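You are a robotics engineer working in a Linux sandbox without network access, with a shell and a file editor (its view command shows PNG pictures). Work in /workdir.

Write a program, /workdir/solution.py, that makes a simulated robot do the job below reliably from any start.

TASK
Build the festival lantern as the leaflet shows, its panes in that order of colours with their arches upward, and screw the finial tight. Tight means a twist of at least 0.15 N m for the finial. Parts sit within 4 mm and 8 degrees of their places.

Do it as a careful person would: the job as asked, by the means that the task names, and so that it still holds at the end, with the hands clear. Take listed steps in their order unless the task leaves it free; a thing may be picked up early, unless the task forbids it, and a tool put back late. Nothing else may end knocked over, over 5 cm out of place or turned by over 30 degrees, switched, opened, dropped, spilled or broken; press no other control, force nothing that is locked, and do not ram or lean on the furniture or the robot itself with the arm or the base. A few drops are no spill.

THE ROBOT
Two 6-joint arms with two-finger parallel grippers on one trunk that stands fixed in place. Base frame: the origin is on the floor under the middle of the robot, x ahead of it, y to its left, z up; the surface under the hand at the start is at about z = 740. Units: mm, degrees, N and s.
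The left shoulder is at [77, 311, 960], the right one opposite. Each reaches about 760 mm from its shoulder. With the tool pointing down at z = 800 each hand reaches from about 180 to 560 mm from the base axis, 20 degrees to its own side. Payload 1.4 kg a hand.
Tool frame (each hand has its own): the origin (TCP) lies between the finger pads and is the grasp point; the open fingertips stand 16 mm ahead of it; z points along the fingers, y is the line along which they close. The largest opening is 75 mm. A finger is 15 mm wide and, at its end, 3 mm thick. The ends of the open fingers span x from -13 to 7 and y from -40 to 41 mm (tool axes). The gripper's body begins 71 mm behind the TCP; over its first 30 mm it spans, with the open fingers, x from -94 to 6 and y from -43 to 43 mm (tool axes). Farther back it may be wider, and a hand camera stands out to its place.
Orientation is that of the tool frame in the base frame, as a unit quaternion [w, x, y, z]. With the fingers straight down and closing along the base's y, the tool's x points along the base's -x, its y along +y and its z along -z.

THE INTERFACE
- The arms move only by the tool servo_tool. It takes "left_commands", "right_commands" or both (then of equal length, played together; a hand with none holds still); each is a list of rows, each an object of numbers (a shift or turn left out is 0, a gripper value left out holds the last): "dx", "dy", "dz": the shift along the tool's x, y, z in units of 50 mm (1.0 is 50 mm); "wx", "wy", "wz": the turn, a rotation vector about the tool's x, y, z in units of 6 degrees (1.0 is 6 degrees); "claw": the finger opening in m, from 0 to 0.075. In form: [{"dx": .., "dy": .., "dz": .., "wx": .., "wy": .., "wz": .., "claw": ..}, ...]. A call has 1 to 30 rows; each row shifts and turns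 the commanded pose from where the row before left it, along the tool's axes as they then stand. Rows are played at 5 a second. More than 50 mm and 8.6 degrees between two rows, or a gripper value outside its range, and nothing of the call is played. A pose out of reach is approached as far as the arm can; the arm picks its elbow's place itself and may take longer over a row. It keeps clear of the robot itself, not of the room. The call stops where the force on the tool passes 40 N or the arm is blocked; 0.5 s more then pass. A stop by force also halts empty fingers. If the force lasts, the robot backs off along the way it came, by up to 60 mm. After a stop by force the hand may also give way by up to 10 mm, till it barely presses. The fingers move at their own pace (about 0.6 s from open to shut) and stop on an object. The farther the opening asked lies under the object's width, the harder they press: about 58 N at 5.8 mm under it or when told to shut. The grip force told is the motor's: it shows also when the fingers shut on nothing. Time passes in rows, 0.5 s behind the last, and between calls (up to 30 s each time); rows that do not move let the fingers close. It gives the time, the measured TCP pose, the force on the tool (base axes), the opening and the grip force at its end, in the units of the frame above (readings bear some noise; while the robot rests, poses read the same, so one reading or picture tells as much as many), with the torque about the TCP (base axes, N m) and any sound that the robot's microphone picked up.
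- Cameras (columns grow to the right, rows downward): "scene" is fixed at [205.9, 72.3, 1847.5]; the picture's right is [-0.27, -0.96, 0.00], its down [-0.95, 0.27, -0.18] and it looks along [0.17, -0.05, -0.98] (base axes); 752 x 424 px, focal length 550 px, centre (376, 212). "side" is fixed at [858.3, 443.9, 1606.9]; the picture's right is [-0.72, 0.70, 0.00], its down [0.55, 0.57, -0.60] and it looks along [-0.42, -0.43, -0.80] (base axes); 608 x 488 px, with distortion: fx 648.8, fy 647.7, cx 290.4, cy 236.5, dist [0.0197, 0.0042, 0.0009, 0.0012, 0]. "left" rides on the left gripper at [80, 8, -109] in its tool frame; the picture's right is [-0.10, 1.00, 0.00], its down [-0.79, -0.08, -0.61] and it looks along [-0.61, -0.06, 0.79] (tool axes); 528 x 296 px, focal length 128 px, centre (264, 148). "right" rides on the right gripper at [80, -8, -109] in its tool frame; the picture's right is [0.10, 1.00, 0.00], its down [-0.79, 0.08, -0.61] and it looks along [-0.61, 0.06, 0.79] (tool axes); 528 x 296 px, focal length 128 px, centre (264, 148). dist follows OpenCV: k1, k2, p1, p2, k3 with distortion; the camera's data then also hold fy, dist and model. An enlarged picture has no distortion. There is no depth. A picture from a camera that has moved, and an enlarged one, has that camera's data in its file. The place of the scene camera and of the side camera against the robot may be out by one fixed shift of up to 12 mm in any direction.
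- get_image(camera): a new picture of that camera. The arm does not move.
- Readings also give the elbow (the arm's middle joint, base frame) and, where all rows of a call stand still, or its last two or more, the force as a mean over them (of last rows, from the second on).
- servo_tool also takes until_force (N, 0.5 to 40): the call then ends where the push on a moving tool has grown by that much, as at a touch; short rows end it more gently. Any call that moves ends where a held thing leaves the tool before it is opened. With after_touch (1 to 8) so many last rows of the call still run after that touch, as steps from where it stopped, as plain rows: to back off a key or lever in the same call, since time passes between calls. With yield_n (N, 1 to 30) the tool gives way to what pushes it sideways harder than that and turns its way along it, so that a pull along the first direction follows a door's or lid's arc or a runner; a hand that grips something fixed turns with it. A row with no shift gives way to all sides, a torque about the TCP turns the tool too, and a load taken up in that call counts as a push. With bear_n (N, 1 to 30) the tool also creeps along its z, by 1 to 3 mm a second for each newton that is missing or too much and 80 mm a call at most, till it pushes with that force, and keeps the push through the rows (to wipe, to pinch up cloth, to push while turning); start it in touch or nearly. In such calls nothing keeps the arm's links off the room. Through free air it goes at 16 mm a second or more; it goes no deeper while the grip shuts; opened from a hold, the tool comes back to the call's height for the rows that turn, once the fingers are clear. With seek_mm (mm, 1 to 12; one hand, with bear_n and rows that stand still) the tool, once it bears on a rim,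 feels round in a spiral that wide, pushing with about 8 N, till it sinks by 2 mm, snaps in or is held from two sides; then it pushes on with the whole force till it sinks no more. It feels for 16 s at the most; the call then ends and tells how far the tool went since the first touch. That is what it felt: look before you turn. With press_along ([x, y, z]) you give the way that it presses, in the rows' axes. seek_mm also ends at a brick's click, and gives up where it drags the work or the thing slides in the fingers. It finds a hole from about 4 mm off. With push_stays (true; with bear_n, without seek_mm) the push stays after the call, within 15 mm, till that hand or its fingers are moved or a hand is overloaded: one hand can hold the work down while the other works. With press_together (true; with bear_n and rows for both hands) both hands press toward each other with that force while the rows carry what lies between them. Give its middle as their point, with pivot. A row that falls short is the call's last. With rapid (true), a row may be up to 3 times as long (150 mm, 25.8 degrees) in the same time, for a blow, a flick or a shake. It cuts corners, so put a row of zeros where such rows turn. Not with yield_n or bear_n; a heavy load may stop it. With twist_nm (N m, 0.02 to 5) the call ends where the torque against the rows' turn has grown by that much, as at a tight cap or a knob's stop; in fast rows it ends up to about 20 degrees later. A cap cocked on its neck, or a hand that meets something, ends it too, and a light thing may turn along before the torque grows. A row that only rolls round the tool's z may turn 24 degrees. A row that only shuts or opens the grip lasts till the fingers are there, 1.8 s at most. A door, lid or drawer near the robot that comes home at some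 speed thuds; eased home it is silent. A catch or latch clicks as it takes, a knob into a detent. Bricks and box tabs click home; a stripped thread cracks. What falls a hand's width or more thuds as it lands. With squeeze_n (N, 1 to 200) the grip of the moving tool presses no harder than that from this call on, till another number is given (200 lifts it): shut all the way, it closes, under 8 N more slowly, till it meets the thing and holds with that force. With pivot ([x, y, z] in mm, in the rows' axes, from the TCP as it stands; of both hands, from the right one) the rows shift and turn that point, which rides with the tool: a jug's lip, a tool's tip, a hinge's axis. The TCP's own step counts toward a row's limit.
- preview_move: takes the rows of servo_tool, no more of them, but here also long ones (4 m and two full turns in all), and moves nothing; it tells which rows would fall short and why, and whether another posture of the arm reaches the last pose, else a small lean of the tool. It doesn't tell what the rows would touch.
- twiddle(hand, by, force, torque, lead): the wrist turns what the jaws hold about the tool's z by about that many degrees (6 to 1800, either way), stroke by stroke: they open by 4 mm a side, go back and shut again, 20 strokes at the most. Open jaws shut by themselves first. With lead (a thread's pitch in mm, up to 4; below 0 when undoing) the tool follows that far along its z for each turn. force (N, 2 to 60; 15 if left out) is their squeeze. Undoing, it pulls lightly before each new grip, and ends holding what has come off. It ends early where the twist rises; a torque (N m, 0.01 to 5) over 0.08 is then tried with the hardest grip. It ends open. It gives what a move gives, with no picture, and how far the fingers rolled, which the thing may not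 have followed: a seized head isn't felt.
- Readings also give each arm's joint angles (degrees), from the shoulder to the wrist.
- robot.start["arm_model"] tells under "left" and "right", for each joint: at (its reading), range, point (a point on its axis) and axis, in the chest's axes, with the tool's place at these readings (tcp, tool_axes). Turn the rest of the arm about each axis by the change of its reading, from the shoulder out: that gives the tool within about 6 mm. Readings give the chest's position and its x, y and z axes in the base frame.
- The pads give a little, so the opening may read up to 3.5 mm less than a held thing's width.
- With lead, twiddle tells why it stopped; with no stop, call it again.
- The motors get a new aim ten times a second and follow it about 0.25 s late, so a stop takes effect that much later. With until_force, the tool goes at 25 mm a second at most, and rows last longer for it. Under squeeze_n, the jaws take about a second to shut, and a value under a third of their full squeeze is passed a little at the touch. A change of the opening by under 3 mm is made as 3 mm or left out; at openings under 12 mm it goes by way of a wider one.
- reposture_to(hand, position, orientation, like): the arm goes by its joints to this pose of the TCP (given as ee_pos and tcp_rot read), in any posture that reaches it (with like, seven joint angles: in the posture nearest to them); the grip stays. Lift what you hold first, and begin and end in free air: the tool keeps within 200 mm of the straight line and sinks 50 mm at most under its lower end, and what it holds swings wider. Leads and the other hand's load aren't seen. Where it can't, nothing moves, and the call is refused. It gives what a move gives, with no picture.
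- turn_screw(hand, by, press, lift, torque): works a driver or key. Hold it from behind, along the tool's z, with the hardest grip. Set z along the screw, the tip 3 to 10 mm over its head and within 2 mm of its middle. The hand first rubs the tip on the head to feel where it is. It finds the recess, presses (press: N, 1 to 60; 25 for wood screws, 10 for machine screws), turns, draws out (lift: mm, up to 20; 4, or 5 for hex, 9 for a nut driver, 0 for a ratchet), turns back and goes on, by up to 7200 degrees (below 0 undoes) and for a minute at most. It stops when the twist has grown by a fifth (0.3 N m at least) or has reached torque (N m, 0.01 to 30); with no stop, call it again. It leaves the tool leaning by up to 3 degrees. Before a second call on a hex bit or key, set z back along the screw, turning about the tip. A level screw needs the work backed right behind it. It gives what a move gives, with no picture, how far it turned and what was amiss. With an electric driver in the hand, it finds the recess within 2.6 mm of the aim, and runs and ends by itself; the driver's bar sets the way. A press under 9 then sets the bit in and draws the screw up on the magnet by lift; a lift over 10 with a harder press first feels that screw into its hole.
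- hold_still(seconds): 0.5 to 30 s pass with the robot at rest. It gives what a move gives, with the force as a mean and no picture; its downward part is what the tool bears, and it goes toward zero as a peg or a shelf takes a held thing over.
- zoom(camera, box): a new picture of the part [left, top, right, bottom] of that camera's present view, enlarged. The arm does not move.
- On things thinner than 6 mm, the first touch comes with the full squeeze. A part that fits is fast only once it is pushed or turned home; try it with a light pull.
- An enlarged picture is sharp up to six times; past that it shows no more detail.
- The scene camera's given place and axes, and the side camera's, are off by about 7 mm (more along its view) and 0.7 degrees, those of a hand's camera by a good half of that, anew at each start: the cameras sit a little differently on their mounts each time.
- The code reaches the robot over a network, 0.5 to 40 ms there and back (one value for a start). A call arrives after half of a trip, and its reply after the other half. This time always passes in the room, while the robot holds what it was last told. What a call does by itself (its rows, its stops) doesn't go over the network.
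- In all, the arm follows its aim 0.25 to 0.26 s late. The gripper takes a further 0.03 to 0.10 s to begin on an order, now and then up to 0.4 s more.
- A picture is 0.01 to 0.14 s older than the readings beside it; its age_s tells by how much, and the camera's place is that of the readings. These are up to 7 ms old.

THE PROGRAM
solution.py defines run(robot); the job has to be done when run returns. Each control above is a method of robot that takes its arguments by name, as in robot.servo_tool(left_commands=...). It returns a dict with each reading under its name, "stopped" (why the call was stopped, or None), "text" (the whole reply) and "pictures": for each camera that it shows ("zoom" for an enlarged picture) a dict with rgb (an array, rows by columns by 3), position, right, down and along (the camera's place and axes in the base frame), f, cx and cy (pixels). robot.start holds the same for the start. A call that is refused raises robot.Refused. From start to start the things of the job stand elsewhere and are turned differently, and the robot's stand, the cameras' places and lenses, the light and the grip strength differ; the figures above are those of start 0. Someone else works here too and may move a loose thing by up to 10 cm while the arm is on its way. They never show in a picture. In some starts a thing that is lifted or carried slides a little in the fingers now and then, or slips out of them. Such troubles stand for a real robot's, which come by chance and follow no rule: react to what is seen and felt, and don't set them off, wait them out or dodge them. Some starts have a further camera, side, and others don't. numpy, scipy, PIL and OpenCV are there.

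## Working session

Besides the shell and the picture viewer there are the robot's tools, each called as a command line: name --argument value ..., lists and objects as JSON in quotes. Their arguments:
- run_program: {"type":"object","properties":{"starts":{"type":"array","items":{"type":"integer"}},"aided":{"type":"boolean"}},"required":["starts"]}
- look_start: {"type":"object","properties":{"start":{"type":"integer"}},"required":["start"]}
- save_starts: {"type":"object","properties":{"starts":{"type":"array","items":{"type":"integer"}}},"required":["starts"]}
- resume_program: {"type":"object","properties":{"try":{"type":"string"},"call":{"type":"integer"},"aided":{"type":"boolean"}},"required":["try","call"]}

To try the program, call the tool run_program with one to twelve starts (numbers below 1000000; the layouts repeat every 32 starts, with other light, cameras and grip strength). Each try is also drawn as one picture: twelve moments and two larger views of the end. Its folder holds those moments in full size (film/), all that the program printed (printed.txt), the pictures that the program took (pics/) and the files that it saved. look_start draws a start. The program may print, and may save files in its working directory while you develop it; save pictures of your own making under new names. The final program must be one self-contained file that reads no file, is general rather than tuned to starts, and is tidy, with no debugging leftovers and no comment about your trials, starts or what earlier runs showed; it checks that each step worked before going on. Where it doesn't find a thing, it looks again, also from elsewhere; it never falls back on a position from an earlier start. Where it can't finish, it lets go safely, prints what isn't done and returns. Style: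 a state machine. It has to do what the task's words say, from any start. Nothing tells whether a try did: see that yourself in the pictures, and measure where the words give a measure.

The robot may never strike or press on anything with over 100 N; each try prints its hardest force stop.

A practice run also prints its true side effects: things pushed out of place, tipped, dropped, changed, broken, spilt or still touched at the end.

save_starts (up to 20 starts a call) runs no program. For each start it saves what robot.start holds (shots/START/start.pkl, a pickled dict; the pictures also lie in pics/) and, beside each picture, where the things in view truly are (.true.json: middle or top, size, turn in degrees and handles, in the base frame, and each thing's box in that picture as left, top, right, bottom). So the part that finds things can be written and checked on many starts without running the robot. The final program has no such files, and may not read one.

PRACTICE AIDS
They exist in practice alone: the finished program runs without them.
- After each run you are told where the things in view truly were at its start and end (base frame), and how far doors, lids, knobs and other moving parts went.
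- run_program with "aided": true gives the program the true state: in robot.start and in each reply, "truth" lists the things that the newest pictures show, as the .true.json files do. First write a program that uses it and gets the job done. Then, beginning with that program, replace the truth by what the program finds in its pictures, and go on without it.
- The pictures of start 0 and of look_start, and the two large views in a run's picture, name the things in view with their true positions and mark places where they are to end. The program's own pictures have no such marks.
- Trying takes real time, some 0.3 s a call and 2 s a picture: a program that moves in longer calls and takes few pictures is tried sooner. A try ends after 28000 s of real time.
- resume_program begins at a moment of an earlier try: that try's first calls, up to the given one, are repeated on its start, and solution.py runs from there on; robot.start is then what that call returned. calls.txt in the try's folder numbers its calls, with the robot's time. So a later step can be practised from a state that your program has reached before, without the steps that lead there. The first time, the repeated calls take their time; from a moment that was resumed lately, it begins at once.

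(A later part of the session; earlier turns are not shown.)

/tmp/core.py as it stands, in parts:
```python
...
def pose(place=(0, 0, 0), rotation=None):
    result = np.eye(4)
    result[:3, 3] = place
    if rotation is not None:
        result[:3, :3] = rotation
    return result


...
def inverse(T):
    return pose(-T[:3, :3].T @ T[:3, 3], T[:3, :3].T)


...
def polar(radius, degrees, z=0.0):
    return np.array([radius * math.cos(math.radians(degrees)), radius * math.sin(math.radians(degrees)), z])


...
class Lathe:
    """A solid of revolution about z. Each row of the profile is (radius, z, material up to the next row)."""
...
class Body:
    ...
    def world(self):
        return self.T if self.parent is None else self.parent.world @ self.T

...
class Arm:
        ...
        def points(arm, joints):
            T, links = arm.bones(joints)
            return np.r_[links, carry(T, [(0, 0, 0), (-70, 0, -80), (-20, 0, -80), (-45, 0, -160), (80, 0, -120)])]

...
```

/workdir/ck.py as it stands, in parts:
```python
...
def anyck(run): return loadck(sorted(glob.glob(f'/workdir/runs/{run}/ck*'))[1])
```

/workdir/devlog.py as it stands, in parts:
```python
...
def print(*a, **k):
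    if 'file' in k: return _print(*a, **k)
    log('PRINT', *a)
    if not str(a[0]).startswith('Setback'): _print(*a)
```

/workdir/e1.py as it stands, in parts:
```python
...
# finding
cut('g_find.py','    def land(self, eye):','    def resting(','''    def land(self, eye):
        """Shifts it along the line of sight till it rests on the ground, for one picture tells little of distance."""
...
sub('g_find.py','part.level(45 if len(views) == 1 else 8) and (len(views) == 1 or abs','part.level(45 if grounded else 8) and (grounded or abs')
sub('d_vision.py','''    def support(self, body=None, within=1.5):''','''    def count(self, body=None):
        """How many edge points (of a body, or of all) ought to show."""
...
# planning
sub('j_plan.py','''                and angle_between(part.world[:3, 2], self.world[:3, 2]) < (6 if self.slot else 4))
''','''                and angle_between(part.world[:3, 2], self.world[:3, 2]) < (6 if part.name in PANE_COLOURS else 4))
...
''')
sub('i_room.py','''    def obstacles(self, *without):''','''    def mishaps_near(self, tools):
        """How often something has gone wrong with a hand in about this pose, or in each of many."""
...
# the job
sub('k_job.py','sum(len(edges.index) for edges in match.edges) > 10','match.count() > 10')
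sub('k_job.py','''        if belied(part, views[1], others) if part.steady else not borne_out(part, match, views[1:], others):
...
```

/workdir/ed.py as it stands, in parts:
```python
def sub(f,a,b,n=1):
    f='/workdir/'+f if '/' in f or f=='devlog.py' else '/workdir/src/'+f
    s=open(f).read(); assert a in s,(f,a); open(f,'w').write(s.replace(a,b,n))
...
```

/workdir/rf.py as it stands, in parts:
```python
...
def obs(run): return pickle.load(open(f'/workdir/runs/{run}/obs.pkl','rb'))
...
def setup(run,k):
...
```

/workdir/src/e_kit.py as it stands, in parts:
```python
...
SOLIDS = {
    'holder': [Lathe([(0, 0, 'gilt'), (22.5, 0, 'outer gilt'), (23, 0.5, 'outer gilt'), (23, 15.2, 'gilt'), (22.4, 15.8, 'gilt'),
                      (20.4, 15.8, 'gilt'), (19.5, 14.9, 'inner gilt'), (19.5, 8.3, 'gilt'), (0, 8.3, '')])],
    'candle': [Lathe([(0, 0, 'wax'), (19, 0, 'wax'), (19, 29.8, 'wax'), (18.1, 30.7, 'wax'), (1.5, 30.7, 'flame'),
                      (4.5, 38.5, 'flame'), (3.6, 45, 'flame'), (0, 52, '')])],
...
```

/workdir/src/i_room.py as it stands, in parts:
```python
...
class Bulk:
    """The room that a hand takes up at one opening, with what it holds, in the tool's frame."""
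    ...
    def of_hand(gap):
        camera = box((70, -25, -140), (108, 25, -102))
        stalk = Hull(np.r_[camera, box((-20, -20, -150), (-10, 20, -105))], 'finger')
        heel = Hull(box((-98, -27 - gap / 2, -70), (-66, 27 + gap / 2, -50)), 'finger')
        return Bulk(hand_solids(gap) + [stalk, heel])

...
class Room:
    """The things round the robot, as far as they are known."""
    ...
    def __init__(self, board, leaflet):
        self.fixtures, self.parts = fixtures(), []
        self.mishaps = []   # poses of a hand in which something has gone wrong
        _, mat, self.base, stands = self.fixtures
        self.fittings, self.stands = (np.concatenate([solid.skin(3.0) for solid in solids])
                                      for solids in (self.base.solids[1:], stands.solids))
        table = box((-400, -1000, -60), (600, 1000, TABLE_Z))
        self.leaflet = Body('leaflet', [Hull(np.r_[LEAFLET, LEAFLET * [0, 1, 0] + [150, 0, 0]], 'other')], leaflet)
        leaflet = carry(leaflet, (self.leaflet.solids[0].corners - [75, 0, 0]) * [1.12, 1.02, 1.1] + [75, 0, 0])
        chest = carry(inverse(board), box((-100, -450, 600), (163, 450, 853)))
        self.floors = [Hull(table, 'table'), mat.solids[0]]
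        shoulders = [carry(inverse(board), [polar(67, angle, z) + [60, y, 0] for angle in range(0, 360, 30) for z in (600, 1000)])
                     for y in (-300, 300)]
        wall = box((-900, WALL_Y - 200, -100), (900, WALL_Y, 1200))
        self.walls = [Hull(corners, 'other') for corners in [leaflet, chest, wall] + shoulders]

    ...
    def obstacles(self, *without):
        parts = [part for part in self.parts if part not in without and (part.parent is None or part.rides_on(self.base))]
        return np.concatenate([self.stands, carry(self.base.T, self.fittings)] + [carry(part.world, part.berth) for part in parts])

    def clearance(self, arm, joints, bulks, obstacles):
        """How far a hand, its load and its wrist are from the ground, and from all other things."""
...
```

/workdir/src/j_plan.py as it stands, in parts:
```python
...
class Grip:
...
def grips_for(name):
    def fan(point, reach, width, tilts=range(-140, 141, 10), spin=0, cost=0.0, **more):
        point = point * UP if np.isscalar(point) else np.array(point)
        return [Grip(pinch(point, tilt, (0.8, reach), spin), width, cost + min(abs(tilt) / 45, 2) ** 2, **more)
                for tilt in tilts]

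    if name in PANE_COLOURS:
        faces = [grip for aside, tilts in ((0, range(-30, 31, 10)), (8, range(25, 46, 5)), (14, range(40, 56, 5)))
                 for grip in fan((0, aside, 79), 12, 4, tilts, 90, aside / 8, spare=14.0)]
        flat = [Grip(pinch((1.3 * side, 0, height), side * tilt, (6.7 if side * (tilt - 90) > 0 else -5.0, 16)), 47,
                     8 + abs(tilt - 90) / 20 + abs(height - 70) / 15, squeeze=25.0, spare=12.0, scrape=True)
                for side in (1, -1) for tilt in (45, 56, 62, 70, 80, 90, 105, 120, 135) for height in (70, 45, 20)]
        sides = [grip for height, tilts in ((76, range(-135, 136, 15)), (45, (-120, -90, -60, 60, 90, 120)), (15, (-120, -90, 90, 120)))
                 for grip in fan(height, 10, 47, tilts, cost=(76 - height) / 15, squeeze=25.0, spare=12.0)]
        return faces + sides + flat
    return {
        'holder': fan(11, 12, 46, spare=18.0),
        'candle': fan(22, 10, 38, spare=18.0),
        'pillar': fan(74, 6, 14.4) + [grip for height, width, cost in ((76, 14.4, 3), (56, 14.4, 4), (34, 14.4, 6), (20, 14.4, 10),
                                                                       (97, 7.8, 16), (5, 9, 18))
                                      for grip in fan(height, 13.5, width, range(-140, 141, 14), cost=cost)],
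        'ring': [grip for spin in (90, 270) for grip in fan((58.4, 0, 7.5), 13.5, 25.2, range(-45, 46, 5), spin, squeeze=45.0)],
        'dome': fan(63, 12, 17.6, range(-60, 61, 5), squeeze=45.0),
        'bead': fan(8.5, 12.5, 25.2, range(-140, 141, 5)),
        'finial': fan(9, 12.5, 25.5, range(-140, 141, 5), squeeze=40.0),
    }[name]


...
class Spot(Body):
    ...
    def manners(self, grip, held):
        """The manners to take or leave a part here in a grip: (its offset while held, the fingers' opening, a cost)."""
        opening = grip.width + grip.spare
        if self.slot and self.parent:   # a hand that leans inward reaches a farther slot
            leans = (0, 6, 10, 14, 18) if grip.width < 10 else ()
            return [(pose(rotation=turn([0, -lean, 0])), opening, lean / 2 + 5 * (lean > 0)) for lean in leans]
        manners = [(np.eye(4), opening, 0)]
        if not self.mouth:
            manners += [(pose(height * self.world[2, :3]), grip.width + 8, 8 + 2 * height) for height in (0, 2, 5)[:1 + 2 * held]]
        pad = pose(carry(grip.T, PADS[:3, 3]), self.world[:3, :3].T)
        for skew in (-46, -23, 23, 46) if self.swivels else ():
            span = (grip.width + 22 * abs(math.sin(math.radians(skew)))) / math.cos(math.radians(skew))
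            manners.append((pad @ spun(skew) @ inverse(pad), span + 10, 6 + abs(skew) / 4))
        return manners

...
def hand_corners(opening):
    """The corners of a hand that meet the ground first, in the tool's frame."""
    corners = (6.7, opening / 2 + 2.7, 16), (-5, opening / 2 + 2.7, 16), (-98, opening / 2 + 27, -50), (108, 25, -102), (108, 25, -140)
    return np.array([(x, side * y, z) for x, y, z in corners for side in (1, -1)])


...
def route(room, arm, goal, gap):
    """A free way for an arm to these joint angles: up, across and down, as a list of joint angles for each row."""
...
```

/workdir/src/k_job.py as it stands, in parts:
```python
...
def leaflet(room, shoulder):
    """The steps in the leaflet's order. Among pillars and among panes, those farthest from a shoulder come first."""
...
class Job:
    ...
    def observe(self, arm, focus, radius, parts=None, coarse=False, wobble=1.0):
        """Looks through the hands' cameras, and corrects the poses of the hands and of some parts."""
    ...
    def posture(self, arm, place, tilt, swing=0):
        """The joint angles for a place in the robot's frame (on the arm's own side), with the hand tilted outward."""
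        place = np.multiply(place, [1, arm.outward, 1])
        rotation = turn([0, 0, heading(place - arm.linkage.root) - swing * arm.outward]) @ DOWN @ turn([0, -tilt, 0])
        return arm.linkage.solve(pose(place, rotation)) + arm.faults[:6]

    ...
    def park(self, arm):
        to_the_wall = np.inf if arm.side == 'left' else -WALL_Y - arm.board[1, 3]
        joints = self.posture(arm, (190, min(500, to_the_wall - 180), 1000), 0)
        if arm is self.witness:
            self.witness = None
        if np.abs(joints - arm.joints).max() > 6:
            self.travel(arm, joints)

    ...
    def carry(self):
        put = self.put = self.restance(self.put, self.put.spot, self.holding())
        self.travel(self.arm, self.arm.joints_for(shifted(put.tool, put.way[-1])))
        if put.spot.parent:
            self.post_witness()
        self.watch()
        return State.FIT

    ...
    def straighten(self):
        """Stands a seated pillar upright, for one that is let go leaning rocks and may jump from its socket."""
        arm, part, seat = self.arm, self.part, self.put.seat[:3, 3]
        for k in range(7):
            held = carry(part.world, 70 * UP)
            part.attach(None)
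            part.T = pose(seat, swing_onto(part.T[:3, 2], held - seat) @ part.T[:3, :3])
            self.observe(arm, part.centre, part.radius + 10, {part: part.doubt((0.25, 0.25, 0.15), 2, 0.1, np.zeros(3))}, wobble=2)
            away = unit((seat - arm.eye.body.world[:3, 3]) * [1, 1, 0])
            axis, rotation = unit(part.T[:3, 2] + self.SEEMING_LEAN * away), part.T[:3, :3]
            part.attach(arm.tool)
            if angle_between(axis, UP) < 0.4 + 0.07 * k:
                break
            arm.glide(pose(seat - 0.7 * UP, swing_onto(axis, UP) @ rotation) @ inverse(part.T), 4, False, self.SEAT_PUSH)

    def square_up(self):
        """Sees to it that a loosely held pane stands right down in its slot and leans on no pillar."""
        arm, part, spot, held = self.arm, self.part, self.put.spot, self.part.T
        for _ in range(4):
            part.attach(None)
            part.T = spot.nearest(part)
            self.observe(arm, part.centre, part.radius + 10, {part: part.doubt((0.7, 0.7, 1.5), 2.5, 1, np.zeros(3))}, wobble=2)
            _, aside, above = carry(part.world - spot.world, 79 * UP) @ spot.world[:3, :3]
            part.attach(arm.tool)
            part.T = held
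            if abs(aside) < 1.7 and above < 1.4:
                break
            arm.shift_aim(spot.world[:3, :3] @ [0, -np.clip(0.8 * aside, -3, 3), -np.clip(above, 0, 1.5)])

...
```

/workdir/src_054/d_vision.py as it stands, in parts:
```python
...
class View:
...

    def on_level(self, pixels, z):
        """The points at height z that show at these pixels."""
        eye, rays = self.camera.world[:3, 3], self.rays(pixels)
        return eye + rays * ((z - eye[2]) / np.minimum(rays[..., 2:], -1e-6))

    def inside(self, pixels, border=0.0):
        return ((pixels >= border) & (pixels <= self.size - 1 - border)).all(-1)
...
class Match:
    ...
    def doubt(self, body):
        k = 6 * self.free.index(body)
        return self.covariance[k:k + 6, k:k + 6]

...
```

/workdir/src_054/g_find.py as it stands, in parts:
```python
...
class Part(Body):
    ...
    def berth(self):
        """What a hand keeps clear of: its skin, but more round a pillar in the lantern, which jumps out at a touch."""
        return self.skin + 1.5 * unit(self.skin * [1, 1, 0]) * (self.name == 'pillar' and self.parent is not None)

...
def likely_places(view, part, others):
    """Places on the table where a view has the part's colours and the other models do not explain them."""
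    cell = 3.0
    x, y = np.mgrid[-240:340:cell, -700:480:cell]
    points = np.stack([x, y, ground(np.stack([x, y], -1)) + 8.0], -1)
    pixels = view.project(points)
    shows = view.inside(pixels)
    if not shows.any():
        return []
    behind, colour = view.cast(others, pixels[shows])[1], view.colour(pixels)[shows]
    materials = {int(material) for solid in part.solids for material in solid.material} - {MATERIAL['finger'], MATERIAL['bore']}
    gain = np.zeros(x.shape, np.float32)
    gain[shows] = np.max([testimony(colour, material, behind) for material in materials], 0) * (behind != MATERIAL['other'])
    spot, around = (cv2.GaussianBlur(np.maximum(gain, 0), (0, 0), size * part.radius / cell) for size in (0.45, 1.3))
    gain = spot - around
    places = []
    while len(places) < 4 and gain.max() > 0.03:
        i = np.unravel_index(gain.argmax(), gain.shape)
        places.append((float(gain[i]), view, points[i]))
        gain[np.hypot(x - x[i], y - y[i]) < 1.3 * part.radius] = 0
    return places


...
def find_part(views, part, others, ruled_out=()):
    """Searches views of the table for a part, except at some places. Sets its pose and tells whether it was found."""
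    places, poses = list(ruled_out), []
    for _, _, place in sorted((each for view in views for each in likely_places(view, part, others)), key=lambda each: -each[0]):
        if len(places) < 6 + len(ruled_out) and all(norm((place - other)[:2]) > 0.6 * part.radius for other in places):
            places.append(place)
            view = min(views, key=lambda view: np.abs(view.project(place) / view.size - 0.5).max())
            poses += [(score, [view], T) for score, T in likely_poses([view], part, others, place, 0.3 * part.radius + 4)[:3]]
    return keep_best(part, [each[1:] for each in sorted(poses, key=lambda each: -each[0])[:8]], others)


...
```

```bash
cd /workdir && python3 - <<'E'
from ed import *
sub('d_vision.py','''    def on_level(self, pixels, z):
        """The points at height z that show at these pixels."""
        eye, rays = self.camera.world[:3, 3], self.rays(pixels)
        return eye + rays * ((z - eye[2]) / np.minimum(rays[..., 2:], -1e-6))

''','')
sub('e_kit.py','''    'holder': [Lathe([(0, 0, 'gilt'), (22.5, 0, 'outer gilt'), (23, 0.5, 'outer gilt'), (23, 15.2, 'gilt'), (22.4, 15.8, 'gilt'),
                      (20.4, 15.8, 'gilt'), (19.5, 14.9, 'inner gilt'), (19.5, 8.3, 'gilt'), (0, 8.3, '')])],''',
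'''    'holder': [Lathe([(0, 0, 'gilt'), (22.5, 0, 'outer gilt'), (23, 0.5, 'outer gilt'), (23, 15.2, 'gilt'),
                      (22.4, 15.8, 'gilt'), (20.4, 15.8, 'gilt'), (19.5, 14.9, 'inner gilt'), (19.5, 8.3, 'gilt'),
                      (0, 8.3, '')])],''')
sub('g_find.py','''    for _, _, place in sorted((each for view in views for each in likely_places(view, part, others)), key=lambda each: -each[0]):''',
'''    likely = [each for view in views for each in likely_places(view, part, others)]
    for _, place in sorted(likely, key=lambda each: -each[0]):''')
sub('g_find.py',"places.append((float(gain[i]), view, points[i]))","places.append((float(gain[i]), points[i]))")
sub('g_find.py','''"""What a hand keeps clear of: its skin, but more round a pillar in the lantern, which jumps out at a touch."""''','''"""What a hand keeps clear of: its skin, but more round a pillar that stands loose in the lantern."""''')
sub('i_room.py','''        shoulders = [carry(inverse(board), [polar(67, angle, z) + [60, y, 0] for angle in range(0, 360, 30) for z in (600, 1000)])
                     for y in (-300, 300)]''','''        column = np.array([polar(67, angle, z) for angle in range(0, 360, 30) for z in (600, 1000)])
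        shoulders = [carry(inverse(board), column + [60, y, 0]) for y in (-300, 300)]''')
sub('i_room.py','''        return np.concatenate([self.stands, carry(self.base.T, self.fittings)] + [carry(part.world, part.berth) for part in parts])''',
'''        berths = [carry(part.world, part.berth) for part in parts]
        return np.concatenate([self.stands, carry(self.base.T, self.fittings)] + berths)''')
sub('j_plan.py','''        sides = [grip for height, tilts in ((76, range(-135, 136, 15)), (45, (-120, -90, -60, 60, 90, 120)), (15, (-120, -90, 90, 120)))
                 for grip in''','''        edges = {76: range(-135, 136, 15), 45: (-120, -90, -60, 60, 90, 120), 15: (-120, -90, 90, 120)}
        sides = [grip for height, tilts in edges.items()
                 for grip in''')
sub('j_plan.py','''    return {
        'holder': fan(11''','''    along_a_pillar = (76, 14.4, 3), (56, 14.4, 4), (34, 14.4, 6), (20, 14.4, 10), (97, 7.8, 16), (5, 9, 18)
    return {
        'holder': fan(11''')
sub('j_plan.py','''[grip for height, width, cost in ((76, 14.4, 3), (56, 14.4, 4), (34, 14.4, 6), (20, 14.4, 10),
                                                                       (97, 7.8, 16), (5, 9, 18))
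''','''[grip for height, width, cost in along_a_pillar
''')
sub('j_plan.py','''            manners += [(pose(height * self.world[2, :3]), grip.width + 8, 8 + 2 * height) for height in (0, 2, 5)[:1 + 2 * held]]''',
'''            manners += [(pose(height * self.world[2, :3]), grip.width + 8, 8 + 2 * height)
                        for height in ((0, 2, 5) if held else (0,))]''')
sub('j_plan.py','''    corners = (6.7, opening / 2 + 2.7, 16), (-5, opening / 2 + 2.7, 16), (-98, opening / 2 + 27, -50), (108, 25, -102), (108, 25, -140)''',
'''    half = opening / 2
    corners = (6.7, half + 2.7, 16), (-5, half + 2.7, 16), (-98, half + 27, -50), (108, 25, -102), (108, 25, -140)''')
sub('k_job.py','''            self.observe(arm, part.centre, part.radius + 10, {part: part.doubt((0.25, 0.25, 0.15), 2, 0.1, np.zeros(3))}, wobble=2)''',
'''            doubt = part.doubt((0.25, 0.25, 0.15), 2, 0.1, np.zeros(3))
            self.observe(arm, part.centre, part.radius + 10, {part: doubt}, wobble=2)''')
sub('k_job.py','''            self.observe(arm, part.centre, part.radius + 10, {part: part.doubt((0.7, 0.7, 1.5), 2.5, 1, np.zeros(3))}, wobble=2)''',
'''            doubt = part.doubt((0.7, 0.7, 1.5), 2.5, 1, np.zeros(3))
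            self.observe(arm, part.centre, part.radius + 10, {part: doubt}, wobble=2)''')
sub('k_job.py','''"""Stands a seated pillar upright, for one that is let go leaning rocks and may jump from its socket."""''','''"""Stands a seated pillar upright, so that it does not rock in its socket when it is let go."""''')
E
grep -n "likely_places" src/*.py devlog.py | cut -c1-120; ./build.sh final && python3 lint.py && ./build.sh && export OMP_NUM_THREADS=1 OPENBLAS_NUM_THREADS=1 && cat > t_q.py <<'E'
from ck import *
run='051_start163'; j=anyck(run); a=j.arms[1]
r=Room(a.board,j.room.leaflet.T); r.parts=j.room.parts; j.room=r
j.travel=lambda arm,q,gap=None: print('park',arm.side,q.round(),r.clearance(arm,q,[Bulk.of_hand(75)],r.obstacles()),len(route(r,arm,q,75)))
for arm in j.arms: arm.joints=j.posture(arm,(370,200,960),25); j.park(arm)
print(len(grips_for('pillar')),len(grips_for('pink')),hand_corners(10).shape)
k=next(k for k,o in enumerate(obs(run)) if o['n']==-1 and o['find']=='find_part')
o,vs,p,others=setup(run,k); print(find_part(vs,p,others),p.name,p.T[:3,3],o['T'][:3,3])
E
python3 t_q.py
```

```text
src/g_find.py:219:def likely_places(view, part, others):
src/g_find.py:406:    likely = [each for view in views for each in likely_places(view, part, others)]
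2807 solution.py
unused arg lines eye
2808 lines; >120: 52 >125: 17 >130: 0 max 128
2954 solution.py
park left [-57.   2.  98.  80.  90.   0.] (25.0, 25.0) 18
park right [-49.  -7. 106.  80.  90.   0.] (25.0, 25.0) 17
155 99 (10, 3)
True dome [-111.   -448.53   -3.2 ] [-111.   -448.53   -3.2 ]
```

run_program --starts '[226,227,230,231,235,236,238,239,241,243,245,246]' --aided true

```text
start 226: the program ran to its end; ended at 868 s after 793 calls; force stops 0; side effects: none; picture: runs/055_start226/film.png
truly, at the start (base frame, mm): lantern pillar middle [365.0, 65.0, 802.0], turned -90.0 degrees; lantern pane middle [365.0, 192.0, 792.0], turned -90.0 degrees; lantern pillar middle [440.0, 65.0, 802.0], turned -90.0 degrees; lantern pane middle [440.0, 272.0, 792.0], turned -90.0 degrees; lantern pillar middle [515.0, 65.0, 802.0], turned -90.0 degrees; lantern pane middle [440.0, 192.0, 792.0], turned -90.0 degrees; lantern pillar middle [365.0, 120.0, 802.0], turned -90.0 degrees; lantern pane middle [515.0, 272.0, 792.0], turned -90.0 degrees; lantern pillar middle [440.0, 120.0, 802.0], turned -90.0 degrees; lantern pane middle [515.0, 192.0, 792.0], turned -90.0 degrees; lantern pillar middle [515.0, 120.0, 802.0], turned -90.0 degrees; lantern pane middle [365.0, 272.0, 792.0], turned -90.0 degrees; candle holder middle [329.0, -5.0, 757.0], turned 96.0 degrees; battery candle middle [245.0, -17.0, 770.0], turned -35.0 degrees; roof ring middle [455.0, -347.0, 755.0], turned -90.0 degrees; lantern dome middle [481.0, -522.0, 790.0], turned 106.0 degrees
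truly, at the end (base frame, mm): lantern pillar middle [523.0, -113.0, 818.0], turned -130.0 degrees; lantern pane middle [494.0, -130.0, 808.0], turned -150.0 degrees; lantern pillar middle [523.0, -47.0, 818.0], turned -120.0 degrees; lantern pane middle [524.0, -80.0, 808.0], turned -90.0 degrees; lantern pillar middle [465.0, -14.0, 818.0], turned -121.0 degrees; lantern pane middle [440.0, 192.0, 792.0], turned -90.0 degrees; lantern pillar middle [465.0, -146.0, 818.0], turned -119.0 degrees; lantern pane middle [515.0, 272.0, 792.0], turned -90.0 degrees; lantern pillar middle [408.0, -113.0, 818.0], turned -109.0 degrees; lantern pane middle [515.0, 192.0, 792.0], turned -90.0 degrees; lantern pillar middle [408.0, -47.0, 818.0], turned -130.0 degrees; lantern pane middle [373.0, 403.0, 783.0], turned 93.0 degrees; candle holder middle [466.0, -80.0, 773.0], turned 56.0 degrees; battery candle middle [466.0, -80.0, 799.0], turned 108.0 degrees; roof ring middle [455.0, -347.0, 755.0], turned -91.0 degrees; lantern dome middle [481.0, -522.0, 790.0], turned 106.0 degrees
Not done: blue, blue, green, pink, ring, dome, bead, finial

start 227: the program ran to its end; ended at 1734 s after 1693 calls; force stops 0; side effects: none; picture: runs/055_start227/film.png
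truly, at the start (base frame, mm): lantern pillar middle [465.0, 215.0, 802.0], turned -90.0 degrees; lantern pane middle [465.0, 342.0, 792.0], turned -90.0 degrees; lantern pillar middle [540.0, 215.0, 802.0], turned -90.0 degrees; lantern pane middle [540.0, 422.0, 792.0], turned -90.0 degrees; lantern pillar middle [615.0, 215.0, 802.0], turned -90.0 degrees; lantern pane middle [540.0, 342.0, 792.0], turned -90.0 degrees; lantern pillar middle [465.0, 270.0, 802.0], turned -90.0 degrees; lantern pane middle [615.0, 422.0, 792.0], turned -90.0 degrees; lantern pillar middle [540.0, 270.0, 802.0], turned -90.0 degrees; lantern pane middle [615.0, 342.0, 792.0], turned -90.0 degrees; lantern pillar middle [615.0, 270.0, 802.0], turned -90.0 degrees; lantern pane middle [465.0, 422.0, 792.0], turned -90.0 degrees; candle holder middle [434.0, 47.0, 757.0], turned 87.0 degrees; battery candle middle [351.0, -155.0, 771.0], turned 16.0 degrees; roof ring middle [517.0, -179.0, 755.0], turned -14.0 degrees; lantern dome middle [454.0, -382.0, 790.0], turned 48.0 degrees
truly, at the end (base frame, mm): lantern pillar middle [622.0, 36.0, 818.0], turned -109.0 degrees; lantern pane middle [593.0, 22.0, 808.0], turned -151.0 degrees; lantern pillar middle [565.0, 4.0, 818.0], turned -126.0 degrees; lantern pane middle [621.0, 69.0, 808.0], turned 89.0 degrees; lantern pillar middle [508.0, 38.0, 818.0], turned -125.0 degrees; lantern pane middle [537.0, 23.0, 808.0], turned 149.0 degrees; lantern pillar middle [623.0, 102.0, 818.0], turned -105.0 degrees; lantern pane middle [539.0, 118.0, 808.0], turned -151.0 degrees; lantern pillar middle [566.0, 136.0, 818.0], turned -108.0 degrees; lantern pane middle [508.0, 71.0, 808.0], turned 89.0 degrees; lantern pillar middle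 [509.0, 104.0, 818.0], turned -112.0 degrees; lantern pane middle [594.0, 117.0, 808.0], turned 149.0 degrees; candle holder middle [566.0, 70.0, 773.0], turned 134.0 degrees; battery candle middle [566.0, 70.0, 799.0], turned 70.0 degrees; roof ring middle [565.0, 69.0, 861.0], turned -31.0 degrees; lantern dome middle [566.0, 69.0, 905.0], turned 58.0 degrees
The finial is tight: 0.27 N m.
The lantern is built.

start 230: the program ran to its end; ended at 1500 s after 1368 calls; force stops 0; side effects: none; picture: runs/055_start230/film.png
truly, at the start (base frame, mm): lantern pillar middle [415.0, 165.0, 802.0], turned -90.0 degrees; lantern pane middle [415.0, 292.0, 792.0], turned -90.0 degrees; lantern pillar middle [490.0, 165.0, 802.0], turned -90.0 degrees; lantern pane middle [490.0, 372.0, 792.0], turned -90.0 degrees; lantern pillar middle [565.0, 165.0, 802.0], turned -90.0 degrees; lantern pane middle [490.0, 292.0, 792.0], turned -90.0 degrees; lantern pillar middle [415.0, 220.0, 802.0], turned -90.0 degrees; lantern pane middle [565.0, 372.0, 792.0], turned -90.0 degrees; lantern pillar middle [490.0, 220.0, 802.0], turned -90.0 degrees; lantern pane middle [565.0, 292.0, 792.0], turned -90.0 degrees; lantern pillar middle [565.0, 220.0, 802.0], turned -90.0 degrees; lantern pane middle [415.0, 372.0, 792.0], turned -90.0 degrees; candle holder middle [305.0, 78.0, 754.0], turned -59.0 degrees; battery candle middle [376.0, -472.0, 766.0], turned -148.0 degrees; roof ring middle [556.0, -171.0, 755.0], turned 170.0 degrees; lantern dome middle [593.0, -416.0, 791.0], turned -159.0 degrees
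truly, at the end (base frame, mm): lantern pillar middle [573.0, -14.0, 818.0], turned -121.0 degrees; lantern pane middle [543.0, -28.0, 808.0], turned 29.0 degrees; lantern pillar middle [574.0, 52.0, 818.0], turned -118.0 degrees; lantern pane middle [571.0, 20.0, 808.0], turned 89.0 degrees; lantern pillar middle [517.0, 86.0, 818.0], turned -119.0 degrees; lantern pane middle [544.0, 68.0, 808.0], turned -31.0 degrees; lantern pillar middle [515.0, -46.0, 818.0], turned -138.0 degrees; lantern pane middle [489.0, 68.0, 808.0], turned -151.0 degrees; lantern pillar middle [458.0, -12.0, 818.0], turned -136.0 degrees; lantern pane middle [459.0, 20.0, 808.0], turned -91.0 degrees; lantern pillar middle [460.0, 54.0, 818.0], turned -122.0 degrees; lantern pane middle [487.0, -29.0, 808.0], turned 149.0 degrees; candle holder middle [516.0, 20.0, 773.0], turned -132.0 degrees; roof ring middle [516.0, 20.0, 861.0], turned 149.0 degrees; lantern dome middle [515.0, 20.0, 905.0], turned -177.0 degrees; finial bead middle [514.0, 20.0, 935.0], turned 33.0 degrees
The finial is tight: 0.28 N m.
The lantern is built.

start 231: the program ran to its end; ended at 1772 s after 1782 calls; force stops 0; side effects: none; picture: runs/055_start231/film.png
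truly, at the start (base frame, mm): lantern pillar middle [415.0, 65.0, 802.0], turned -90.0 degrees; lantern pane middle [415.0, 192.0, 792.0], turned -90.0 degrees; lantern pillar middle [490.0, 65.0, 802.0], turned -90.0 degrees; lantern pane middle [490.0, 272.0, 792.0], turned -90.0 degrees; lantern pillar middle [565.0, 65.0, 802.0], turned -90.0 degrees; lantern pane middle [490.0, 192.0, 792.0], turned -90.0 degrees; lantern pillar middle [415.0, 120.0, 802.0], turned -90.0 degrees; lantern pane middle [565.0, 272.0, 792.0], turned -90.0 degrees; lantern pillar middle [490.0, 120.0, 802.0], turned -90.0 degrees; lantern pane middle [565.0, 192.0, 792.0], turned -90.0 degrees; lantern pillar middle [565.0, 120.0, 802.0], turned -90.0 degrees; lantern pane middle [415.0, 272.0, 792.0], turned -90.0 degrees; candle holder middle [504.0, -482.0, 757.0], turned 40.0 degrees; battery candle middle [325.0, -13.0, 775.0], turned -143.0 degrees; roof ring middle [514.0, -318.0, 755.0], turned 90.0 degrees; lantern dome middle [633.0, -473.0, 794.0], turned 87.0 degrees
truly, at the end (base frame, mm): lantern pillar middle [569.0, -112.0, 818.0], turned -100.0 degrees; lantern pane middle [541.0, -128.0, 808.0], turned -150.0 degrees; lantern pillar middle [570.0, -46.0, 818.0], turned -91.0 degrees; lantern pane middle [570.0, -79.0, 808.0], turned -91.0 degrees; lantern pillar middle [513.0, -13.0, 818.0], turned -100.0 degrees; lantern pane middle [541.0, -31.0, 808.0], turned -30.0 degrees; lantern pillar middle [512.0, -145.0, 818.0], turned 36.0 degrees; lantern pane middle [486.0, -31.0, 808.0], turned -150.0 degrees; lantern pillar middle [455.0, -111.0, 818.0], turned -124.0 degrees; lantern pane middle [457.0, -79.0, 808.0], turned -90.0 degrees; lantern pillar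 middle [456.0, -45.0, 818.0], turned -143.0 degrees; lantern pane middle [485.0, -127.0, 808.0], turned -30.0 degrees; candle holder middle [513.0, -79.0, 773.0], turned 101.0 degrees; battery candle middle [513.0, -79.0, 799.0], turned 174.0 degrees; roof ring middle [513.0, -79.0, 861.0], turned 89.0 degrees; lantern dome middle [513.0, -79.0, 905.0], turned 109.0 degrees
The finial is tight: 0.27 N m.
The lantern is built.

start 235: the program ran to its end; ended at 1505 s after 1429 calls; force stops 0; side effects: none; picture: runs/055_start235/film.png
truly, at the start (base frame, mm): lantern pillar middle [415.0, 165.0, 802.0], turned -90.0 degrees; lantern pane middle [415.0, 292.0, 792.0], turned -90.0 degrees; lantern pillar middle [490.0, 165.0, 802.0], turned -90.0 degrees; lantern pane middle [490.0, 372.0, 792.0], turned -90.0 degrees; lantern pillar middle [565.0, 165.0, 802.0], turned -90.0 degrees; lantern pane middle [490.0, 292.0, 792.0], turned -90.0 degrees; lantern pillar middle [415.0, 220.0, 802.0], turned -90.0 degrees; lantern pane middle [565.0, 372.0, 792.0], turned -90.0 degrees; lantern pillar middle [490.0, 220.0, 802.0], turned -90.0 degrees; lantern pane middle [565.0, 292.0, 792.0], turned -90.0 degrees; lantern pillar middle [565.0, 220.0, 802.0], turned -90.0 degrees; lantern pane middle [415.0, 372.0, 792.0], turned -90.0 degrees; candle holder middle [304.0, -38.0, 754.0], turned -35.0 degrees; battery candle middle [385.0, -404.0, 771.0], turned 54.0 degrees; roof ring middle [569.0, -205.0, 755.0], turned -70.0 degrees; lantern dome middle [622.0, -410.0, 791.0], turned 9.0 degrees
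truly, at the end (base frame, mm): lantern pillar middle [572.0, -14.0, 818.0], turned -120.0 degrees; lantern pane middle [543.0, -28.0, 808.0], turned 29.0 degrees; lantern pillar middle [573.0, 52.0, 818.0], turned -117.0 degrees; lantern pane middle [571.0, 19.0, 808.0], turned 89.0 degrees; lantern pillar middle [517.0, 86.0, 818.0], turned -119.0 degrees; lantern pane middle [544.0, 68.0, 808.0], turned -31.0 degrees; lantern pillar middle [515.0, -46.0, 818.0], turned -133.0 degrees; lantern pane middle [489.0, 69.0, 808.0], turned -151.0 degrees; lantern pillar middle [458.0, -12.0, 818.0], turned -135.0 degrees; lantern pane middle [459.0, 21.0, 808.0], turned 89.0 degrees; lantern pillar middle [459.0, 54.0, 818.0], turned -129.0 degrees; lantern pane middle [487.0, -29.0, 808.0], turned 149.0 degrees; candle holder middle [516.0, 21.0, 773.0], turned -129.0 degrees; battery candle middle [516.0, 21.0, 799.0], turned 107.0 degrees; roof ring middle [516.0, 20.0, 861.0], turned -91.0 degrees; lantern dome middle [515.0, 20.0, 905.0], turned -21.0 degrees
The finial is tight: 0.28 N m.
The lantern is built.

start 236: the program ran to its end; ended at 1946 s after 1842 calls; force stops 0; side effects: none; picture: runs/055_start236/film.png
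truly, at the start (base frame, mm): lantern pillar middle [465.0, 215.0, 802.0], turned -90.0 degrees; lantern pane middle [465.0, 342.0, 792.0], turned -90.0 degrees; lantern pillar middle [540.0, 215.0, 802.0], turned -90.0 degrees; lantern pane middle [540.0, 422.0, 792.0], turned -90.0 degrees; lantern pillar middle [615.0, 215.0, 802.0], turned -90.0 degrees; lantern pane middle [540.0, 342.0, 792.0], turned -90.0 degrees; lantern pillar middle [465.0, 270.0, 802.0], turned -90.0 degrees; lantern pane middle [615.0, 422.0, 792.0], turned -90.0 degrees; lantern pillar middle [540.0, 270.0, 802.0], turned -90.0 degrees; lantern pane middle [615.0, 342.0, 792.0], turned -90.0 degrees; lantern pillar middle [615.0, 270.0, 802.0], turned -90.0 degrees; lantern pane middle [465.0, 422.0, 792.0], turned -90.0 degrees; candle holder middle [401.0, 178.0, 757.0], turned 155.0 degrees; battery candle middle [341.0, -10.0, 766.0], turned -133.0 degrees; roof ring middle [621.0, -139.0, 755.0], turned 7.0 degrees; lantern dome middle [678.0, -339.0, 794.0], turned 132.0 degrees
truly, at the end (base frame, mm): lantern pillar middle [623.0, 36.0, 818.0], turned -50.0 degrees; lantern pane middle [593.0, 21.0, 808.0], turned -151.0 degrees; lantern pillar middle [565.0, 4.0, 818.0], turned -124.0 degrees; lantern pane middle [621.0, 68.0, 808.0], turned 89.0 degrees; lantern pillar middle [509.0, 37.0, 818.0], turned -122.0 degrees; lantern pane middle [537.0, 20.0, 808.0], turned 149.0 degrees; lantern pillar middle [624.0, 102.0, 818.0], turned -110.0 degrees; lantern pane middle [538.0, 119.0, 808.0], turned -151.0 degrees; lantern pillar middle [567.0, 135.0, 818.0], turned -107.0 degrees; lantern pane middle [511.0, 70.0, 808.0], turned 89.0 degrees; lantern pillar middle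 [509.0, 103.0, 818.0], turned -109.0 degrees; lantern pane middle [594.0, 117.0, 808.0], turned 149.0 degrees; candle holder middle [567.0, 70.0, 773.0], turned -158.0 degrees; battery candle middle [567.0, 70.0, 799.0], turned -121.0 degrees; roof ring middle [567.0, 69.0, 861.0], turned 29.0 degrees; lantern dome middle [566.0, 69.0, 905.0], turned 96.0 degrees
The finial is tight: 0.27 N m.
The lantern is built.

start 238: the program ran to its end; ended at 1588 s after 1544 calls; force stops 0; side effects: none; picture: runs/055_start238/film.png
truly, at the start (base frame, mm): lantern pillar middle [415.0, 65.0, 802.0], turned -90.0 degrees; lantern pane middle [415.0, 192.0, 792.0], turned -90.0 degrees; lantern pillar middle [490.0, 65.0, 802.0], turned -90.0 degrees; lantern pane middle [490.0, 272.0, 792.0], turned -90.0 degrees; lantern pillar middle [565.0, 65.0, 802.0], turned -90.0 degrees; lantern pane middle [490.0, 192.0, 792.0], turned -90.0 degrees; lantern pillar middle [415.0, 120.0, 802.0], turned -90.0 degrees; lantern pane middle [565.0, 272.0, 792.0], turned -90.0 degrees; lantern pillar middle [490.0, 120.0, 802.0], turned -90.0 degrees; lantern pane middle [565.0, 192.0, 792.0], turned -90.0 degrees; lantern pillar middle [565.0, 120.0, 802.0], turned -90.0 degrees; lantern pane middle [415.0, 272.0, 792.0], turned -90.0 degrees; candle holder middle [372.0, -68.0, 757.0], turned -55.0 degrees; battery candle middle [355.0, -156.0, 775.0], turned -7.0 degrees; roof ring middle [530.0, -280.0, 755.0], turned -90.0 degrees; lantern dome middle [599.0, -451.0, 794.0], turned 149.0 degrees
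truly, at the end (base frame, mm): lantern pillar middle [573.0, -113.0, 818.0], turned -135.0 degrees; lantern pane middle [544.0, -129.0, 808.0], turned -150.0 degrees; lantern pillar middle [573.0, -47.0, 818.0], turned -104.0 degrees; lantern pane middle [573.0, -80.0, 808.0], turned -90.0 degrees; lantern pillar middle [517.0, -13.0, 818.0], turned -108.0 degrees; lantern pane middle [545.0, -30.0, 808.0], turned -31.0 degrees; lantern pillar middle [515.0, -145.0, 818.0], turned -136.0 degrees; lantern pane middle [489.0, -31.0, 808.0], turned 30.0 degrees; lantern pillar middle [459.0, -111.0, 818.0], turned -134.0 degrees; lantern pane middle [461.0, -79.0, 808.0], turned -90.0 degrees; lantern pillar middle [459.0, -46.0, 818.0], turned -130.0 degrees; lantern pane middle [488.0, -127.0, 808.0], turned -30.0 degrees; candle holder middle [516.0, -79.0, 773.0], turned 57.0 degrees; battery candle middle [517.0, -79.0, 799.0], turned 103.0 degrees; roof ring middle [516.0, -80.0, 861.0], turned -91.0 degrees; lantern dome middle [515.0, -80.0, 905.0], turned 172.0 degrees
The finial is tight: 0.25 N m.
The lantern is built.

start 239: the program ran to its end; ended at 1629 s after 1619 calls; force stops 0; side effects: none; picture: runs/055_start239/film.png
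truly, at the start (base frame, mm): lantern pillar middle [465.0, 115.0, 802.0], turned -90.0 degrees; lantern pane middle [465.0, 242.0, 792.0], turned -90.0 degrees; lantern pillar middle [540.0, 115.0, 802.0], turned -90.0 degrees; lantern pane middle [540.0, 322.0, 792.0], turned -90.0 degrees; lantern pillar middle [615.0, 115.0, 802.0], turned -90.0 degrees; lantern pane middle [540.0, 242.0, 792.0], turned -90.0 degrees; lantern pillar middle [465.0, 170.0, 802.0], turned -90.0 degrees; lantern pane middle [615.0, 322.0, 792.0], turned -90.0 degrees; lantern pillar middle [540.0, 170.0, 802.0], turned -90.0 degrees; lantern pane middle [615.0, 242.0, 792.0], turned -90.0 degrees; lantern pillar middle [615.0, 170.0, 802.0], turned -90.0 degrees; lantern pane middle [465.0, 322.0, 792.0], turned -90.0 degrees; candle holder middle [401.0, -20.0, 757.0], turned 126.0 degrees; battery candle middle [442.0, -196.0, 775.0], turned 82.0 degrees; roof ring middle [580.0, -230.0, 755.0], turned -90.0 degrees; lantern dome middle [615.0, -375.0, 794.0], turned -90.0 degrees
truly, at the end (base frame, mm): lantern pillar middle [623.0, -63.0, 818.0], turned -133.0 degrees; lantern pane middle [594.0, -77.0, 808.0], turned 30.0 degrees; lantern pillar middle [624.0, 3.0, 818.0], turned -112.0 degrees; lantern pane middle [622.0, -29.0, 808.0], turned 90.0 degrees; lantern pillar middle [567.0, 37.0, 818.0], turned -119.0 degrees; lantern pane middle [594.0, 19.0, 808.0], turned -30.0 degrees; lantern pillar middle [566.0, -95.0, 818.0], turned -133.0 degrees; lantern pane middle [539.0, 19.0, 808.0], turned 30.0 degrees; lantern pillar middle [509.0, -61.0, 818.0], turned -119.0 degrees; lantern pane middle [511.0, -29.0, 808.0], turned -90.0 degrees; lantern pillar middle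 [510.0, 5.0, 818.0], turned -118.0 degrees; lantern pane middle [539.0, -77.0, 808.0], turned 150.0 degrees; candle holder middle [567.0, -28.0, 773.0], turned 124.0 degrees; battery candle middle [567.0, -28.0, 799.0], turned 108.0 degrees; roof ring middle [567.0, -29.0, 861.0], turned -91.0 degrees; lantern dome middle [565.0, -29.0, 905.0], turned -136.0 degrees
The finial is tight: 0.26 N m.
The lantern is built.

start 241: the program ran to its end; ended at 1557 s after 1476 calls; force stops 0; side effects: none; picture: runs/055_start241/film.png
truly, at the start (base frame, mm): lantern pillar middle [415.0, 165.0, 802.0], turned -90.0 degrees; lantern pane middle [415.0, 292.0, 792.0], turned -90.0 degrees; lantern pillar middle [490.0, 165.0, 802.0], turned -90.0 degrees; lantern pane middle [490.0, 372.0, 792.0], turned -90.0 degrees; lantern pillar middle [565.0, 165.0, 802.0], turned -90.0 degrees; lantern pane middle [490.0, 292.0, 792.0], turned -90.0 degrees; lantern pillar middle [415.0, 220.0, 802.0], turned -90.0 degrees; lantern pane middle [565.0, 372.0, 792.0], turned -90.0 degrees; lantern pillar middle [490.0, 220.0, 802.0], turned -90.0 degrees; lantern pane middle [565.0, 292.0, 792.0], turned -90.0 degrees; lantern pillar middle [565.0, 220.0, 802.0], turned -90.0 degrees; lantern pane middle [415.0, 372.0, 792.0], turned -90.0 degrees; candle holder middle [416.0, -255.0, 757.0], turned -24.0 degrees; battery candle middle [386.0, -431.0, 766.0], turned -111.0 degrees; roof ring middle [530.0, -180.0, 755.0], turned -90.0 degrees; lantern dome middle [579.0, -351.0, 794.0], turned -147.0 degrees
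truly, at the end (base frame, mm): lantern pillar middle [574.0, -14.0, 818.0], turned -115.0 degrees; lantern pane middle [544.0, -29.0, 808.0], turned 29.0 degrees; lantern pillar middle [574.0, 51.0, 818.0], turned -117.0 degrees; lantern pane middle [572.0, 19.0, 808.0], turned 89.0 degrees; lantern pillar middle [518.0, 85.0, 818.0], turned -115.0 degrees; lantern pane middle [545.0, 67.0, 808.0], turned -31.0 degrees; lantern pillar middle [516.0, -47.0, 818.0], turned -135.0 degrees; lantern pane middle [490.0, 68.0, 808.0], turned -151.0 degrees; lantern pillar middle [459.0, -13.0, 818.0], turned -138.0 degrees; lantern pane middle [460.0, 20.0, 808.0], turned 89.0 degrees; lantern pillar middle [460.0, 53.0, 818.0], turned -127.0 degrees; lantern pane middle [488.0, -30.0, 808.0], turned 149.0 degrees; candle holder middle [517.0, 20.0, 773.0], turned -2.0 degrees; battery candle middle [517.0, 20.0, 799.0], turned -64.0 degrees; roof ring middle [517.0, 18.0, 861.0], turned -91.0 degrees; lantern dome middle [518.0, 19.0, 905.0], turned -172.0 degrees
The finial is tight: 0.25 N m.
The lantern is built.

start 243: the program ran to its end; ended at 1886 s after 1773 calls; force stops 0; side effects: none; picture: runs/055_start243/film.png
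truly, at the start (base frame, mm): lantern pillar middle [415.0, 165.0, 802.0], turned -90.0 degrees; lantern pane middle [415.0, 292.0, 792.0], turned -90.0 degrees; lantern pillar middle [490.0, 165.0, 802.0], turned -90.0 degrees; lantern pane middle [490.0, 372.0, 792.0], turned -90.0 degrees; lantern pillar middle [565.0, 165.0, 802.0], turned -90.0 degrees; lantern pane middle [490.0, 292.0, 792.0], turned -90.0 degrees; lantern pillar middle [415.0, 220.0, 802.0], turned -90.0 degrees; lantern pane middle [565.0, 372.0, 792.0], turned -90.0 degrees; lantern pillar middle [490.0, 220.0, 802.0], turned -90.0 degrees; lantern pane middle [565.0, 292.0, 792.0], turned -90.0 degrees; lantern pillar middle [565.0, 220.0, 802.0], turned -90.0 degrees; lantern pane middle [415.0, 372.0, 792.0], turned -90.0 degrees; candle holder middle [374.0, -100.0, 757.0], turned -54.0 degrees; battery candle middle [357.0, 0.0, 775.0], turned -103.0 degrees; roof ring middle [530.0, -180.0, 755.0], turned -90.0 degrees; lantern dome middle [545.0, -411.0, 791.0], turned 25.0 degrees
truly, at the end (base frame, mm): lantern pillar middle [573.0, -14.0, 818.0], turned -120.0 degrees; lantern pane middle [544.0, -28.0, 808.0], turned -151.0 degrees; lantern pillar middle [574.0, 52.0, 818.0], turned 126.0 degrees; lantern pane middle [572.0, 19.0, 808.0], turned 89.0 degrees; lantern pillar middle [518.0, 86.0, 818.0], turned -123.0 degrees; lantern pane middle [545.0, 68.0, 808.0], turned -31.0 degrees; lantern pillar middle [516.0, -46.0, 818.0], turned -135.0 degrees; lantern pane middle [490.0, 69.0, 808.0], turned -151.0 degrees; lantern pillar middle [459.0, -12.0, 818.0], turned -110.0 degrees; lantern pane middle [460.0, 21.0, 808.0], turned 89.0 degrees; lantern pillar middle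 [460.0, 54.0, 818.0], turned -124.0 degrees; lantern pane middle [488.0, -29.0, 808.0], turned 149.0 degrees; candle holder middle [517.0, 20.0, 773.0], turned -54.0 degrees; battery candle middle [517.0, 20.0, 799.0], turned -76.0 degrees; roof ring middle [517.0, 20.0, 861.0], turned -91.0 degrees; lantern dome middle [515.0, 20.0, 905.0], turned -136.0 degrees
The finial is tight: 0.26 N m.
The lantern is built.

start 245: the program ran to its end; ended at 1975 s after 1845 calls; force stops 0; side effects: none; picture: runs/055_start245/film.png
truly, at the start (base frame, mm): lantern pillar middle [415.0, 65.0, 802.0], turned -90.0 degrees; lantern pane middle [415.0, 192.0, 792.0], turned -90.0 degrees; lantern pillar middle [490.0, 65.0, 802.0], turned -90.0 degrees; lantern pane middle [490.0, 272.0, 792.0], turned -90.0 degrees; lantern pillar middle [565.0, 65.0, 802.0], turned -90.0 degrees; lantern pane middle [490.0, 192.0, 792.0], turned -90.0 degrees; lantern pillar middle [415.0, 120.0, 802.0], turned -90.0 degrees; lantern pane middle [565.0, 272.0, 792.0], turned -90.0 degrees; lantern pillar middle [490.0, 120.0, 802.0], turned -90.0 degrees; lantern pane middle [565.0, 192.0, 792.0], turned -90.0 degrees; lantern pillar middle [565.0, 120.0, 802.0], turned -90.0 degrees; lantern pane middle [415.0, 272.0, 792.0], turned -90.0 degrees; candle holder middle [312.0, -198.0, 756.0], turned 71.0 degrees; battery candle middle [352.0, -267.0, 775.0], turned -141.0 degrees; roof ring middle [530.0, -280.0, 755.0], turned -90.0 degrees; lantern dome middle [387.0, -473.0, 794.0], turned -24.0 degrees
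truly, at the end (base frame, mm): lantern pillar middle [575.0, -102.0, 818.0], turned 52.0 degrees; lantern pane middle [548.0, -121.0, 808.0], turned -145.0 degrees; lantern pillar middle [569.0, -37.0, 818.0], turned 144.0 degrees; lantern pane middle [570.0, -69.0, 808.0], turned -85.0 degrees; lantern pillar middle [509.0, -9.0, 818.0], turned -107.0 degrees; lantern pane middle [539.0, -22.0, 808.0], turned -25.0 degrees; lantern pillar middle [520.0, -140.0, 818.0], turned 132.0 degrees; lantern pane middle [483.0, -29.0, 808.0], turned -145.0 degrees; lantern pillar middle [461.0, -112.0, 818.0], turned -102.0 degrees; lantern pane middle [460.0, -79.0, 808.0], turned -85.0 degrees; lantern pillar middle [455.0, -46.0, 818.0], turned -92.0 degrees; lantern pane middle [492.0, -124.0, 808.0], turned -25.0 degrees; candle holder middle [515.0, -74.0, 773.0], turned 138.0 degrees; battery candle middle [516.0, -74.0, 799.0], turned -111.0 degrees; roof ring middle [515.0, -75.0, 861.0], turned -85.0 degrees; lantern dome middle [515.0, -75.0, 905.0], turned -41.0 degrees
The finial is tight: 0.25 N m.
The lantern is built.

start 246: the program ran to its end; ended at 1512 s after 1536 calls; force stops 0; side effects: none; picture: runs/055_start246/film.png
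truly, at the start (base frame, mm): lantern pillar middle [415.0, 115.0, 802.0], turned -90.0 degrees; lantern pane middle [415.0, 242.0, 792.0], turned -90.0 degrees; lantern pillar middle [490.0, 115.0, 802.0], turned -90.0 degrees; lantern pane middle [490.0, 322.0, 792.0], turned -90.0 degrees; lantern pillar middle [565.0, 115.0, 802.0], turned -90.0 degrees; lantern pane middle [490.0, 242.0, 792.0], turned -90.0 degrees; lantern pillar middle [415.0, 170.0, 802.0], turned -90.0 degrees; lantern pane middle [565.0, 322.0, 792.0], turned -90.0 degrees; lantern pillar middle [490.0, 170.0, 802.0], turned -90.0 degrees; lantern pane middle [565.0, 242.0, 792.0], turned -90.0 degrees; lantern pillar middle [565.0, 170.0, 802.0], turned -90.0 degrees; lantern pane middle [415.0, 322.0, 792.0], turned -90.0 degrees; candle holder middle [311.0, 61.0, 756.0], turned 107.0 degrees; battery candle middle [332.0, -129.0, 775.0], turned 75.0 degrees; roof ring middle [381.0, -295.0, 755.0], turned -161.0 degrees; lantern dome middle [556.0, -424.0, 794.0], turned 2.0 degrees
truly, at the end (base frame, mm): lantern pillar middle [575.0, -63.0, 818.0], turned -130.0 degrees; lantern pane middle [546.0, -79.0, 808.0], turned 29.0 degrees; lantern pillar middle [576.0, 3.0, 818.0], turned -109.0 degrees; lantern pane middle [573.0, -30.0, 808.0], turned 89.0 degrees; lantern pillar middle [519.0, 37.0, 818.0], turned -96.0 degrees; lantern pane middle [546.0, 19.0, 808.0], turned -31.0 degrees; lantern pillar middle [517.0, -94.0, 818.0], turned -110.0 degrees; lantern pane middle [492.0, 20.0, 808.0], turned -151.0 degrees; lantern pillar middle [460.0, -61.0, 818.0], turned -102.0 degrees; lantern pane middle [461.0, -28.0, 808.0], turned -91.0 degrees; lantern pillar middle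 [462.0, 5.0, 818.0], turned -128.0 degrees; lantern pane middle [488.0, -80.0, 808.0], turned 149.0 degrees; candle holder middle [518.0, -29.0, 773.0], turned 143.0 degrees; battery candle middle [518.0, -29.0, 799.0], turned 39.0 degrees; roof ring middle [518.0, -29.0, 861.0], turned -91.0 degrees; lantern dome middle [519.0, -29.0, 905.0], turned -48.0 degrees
The finial is tight: 0.29 N m.
The lantern is built.
```

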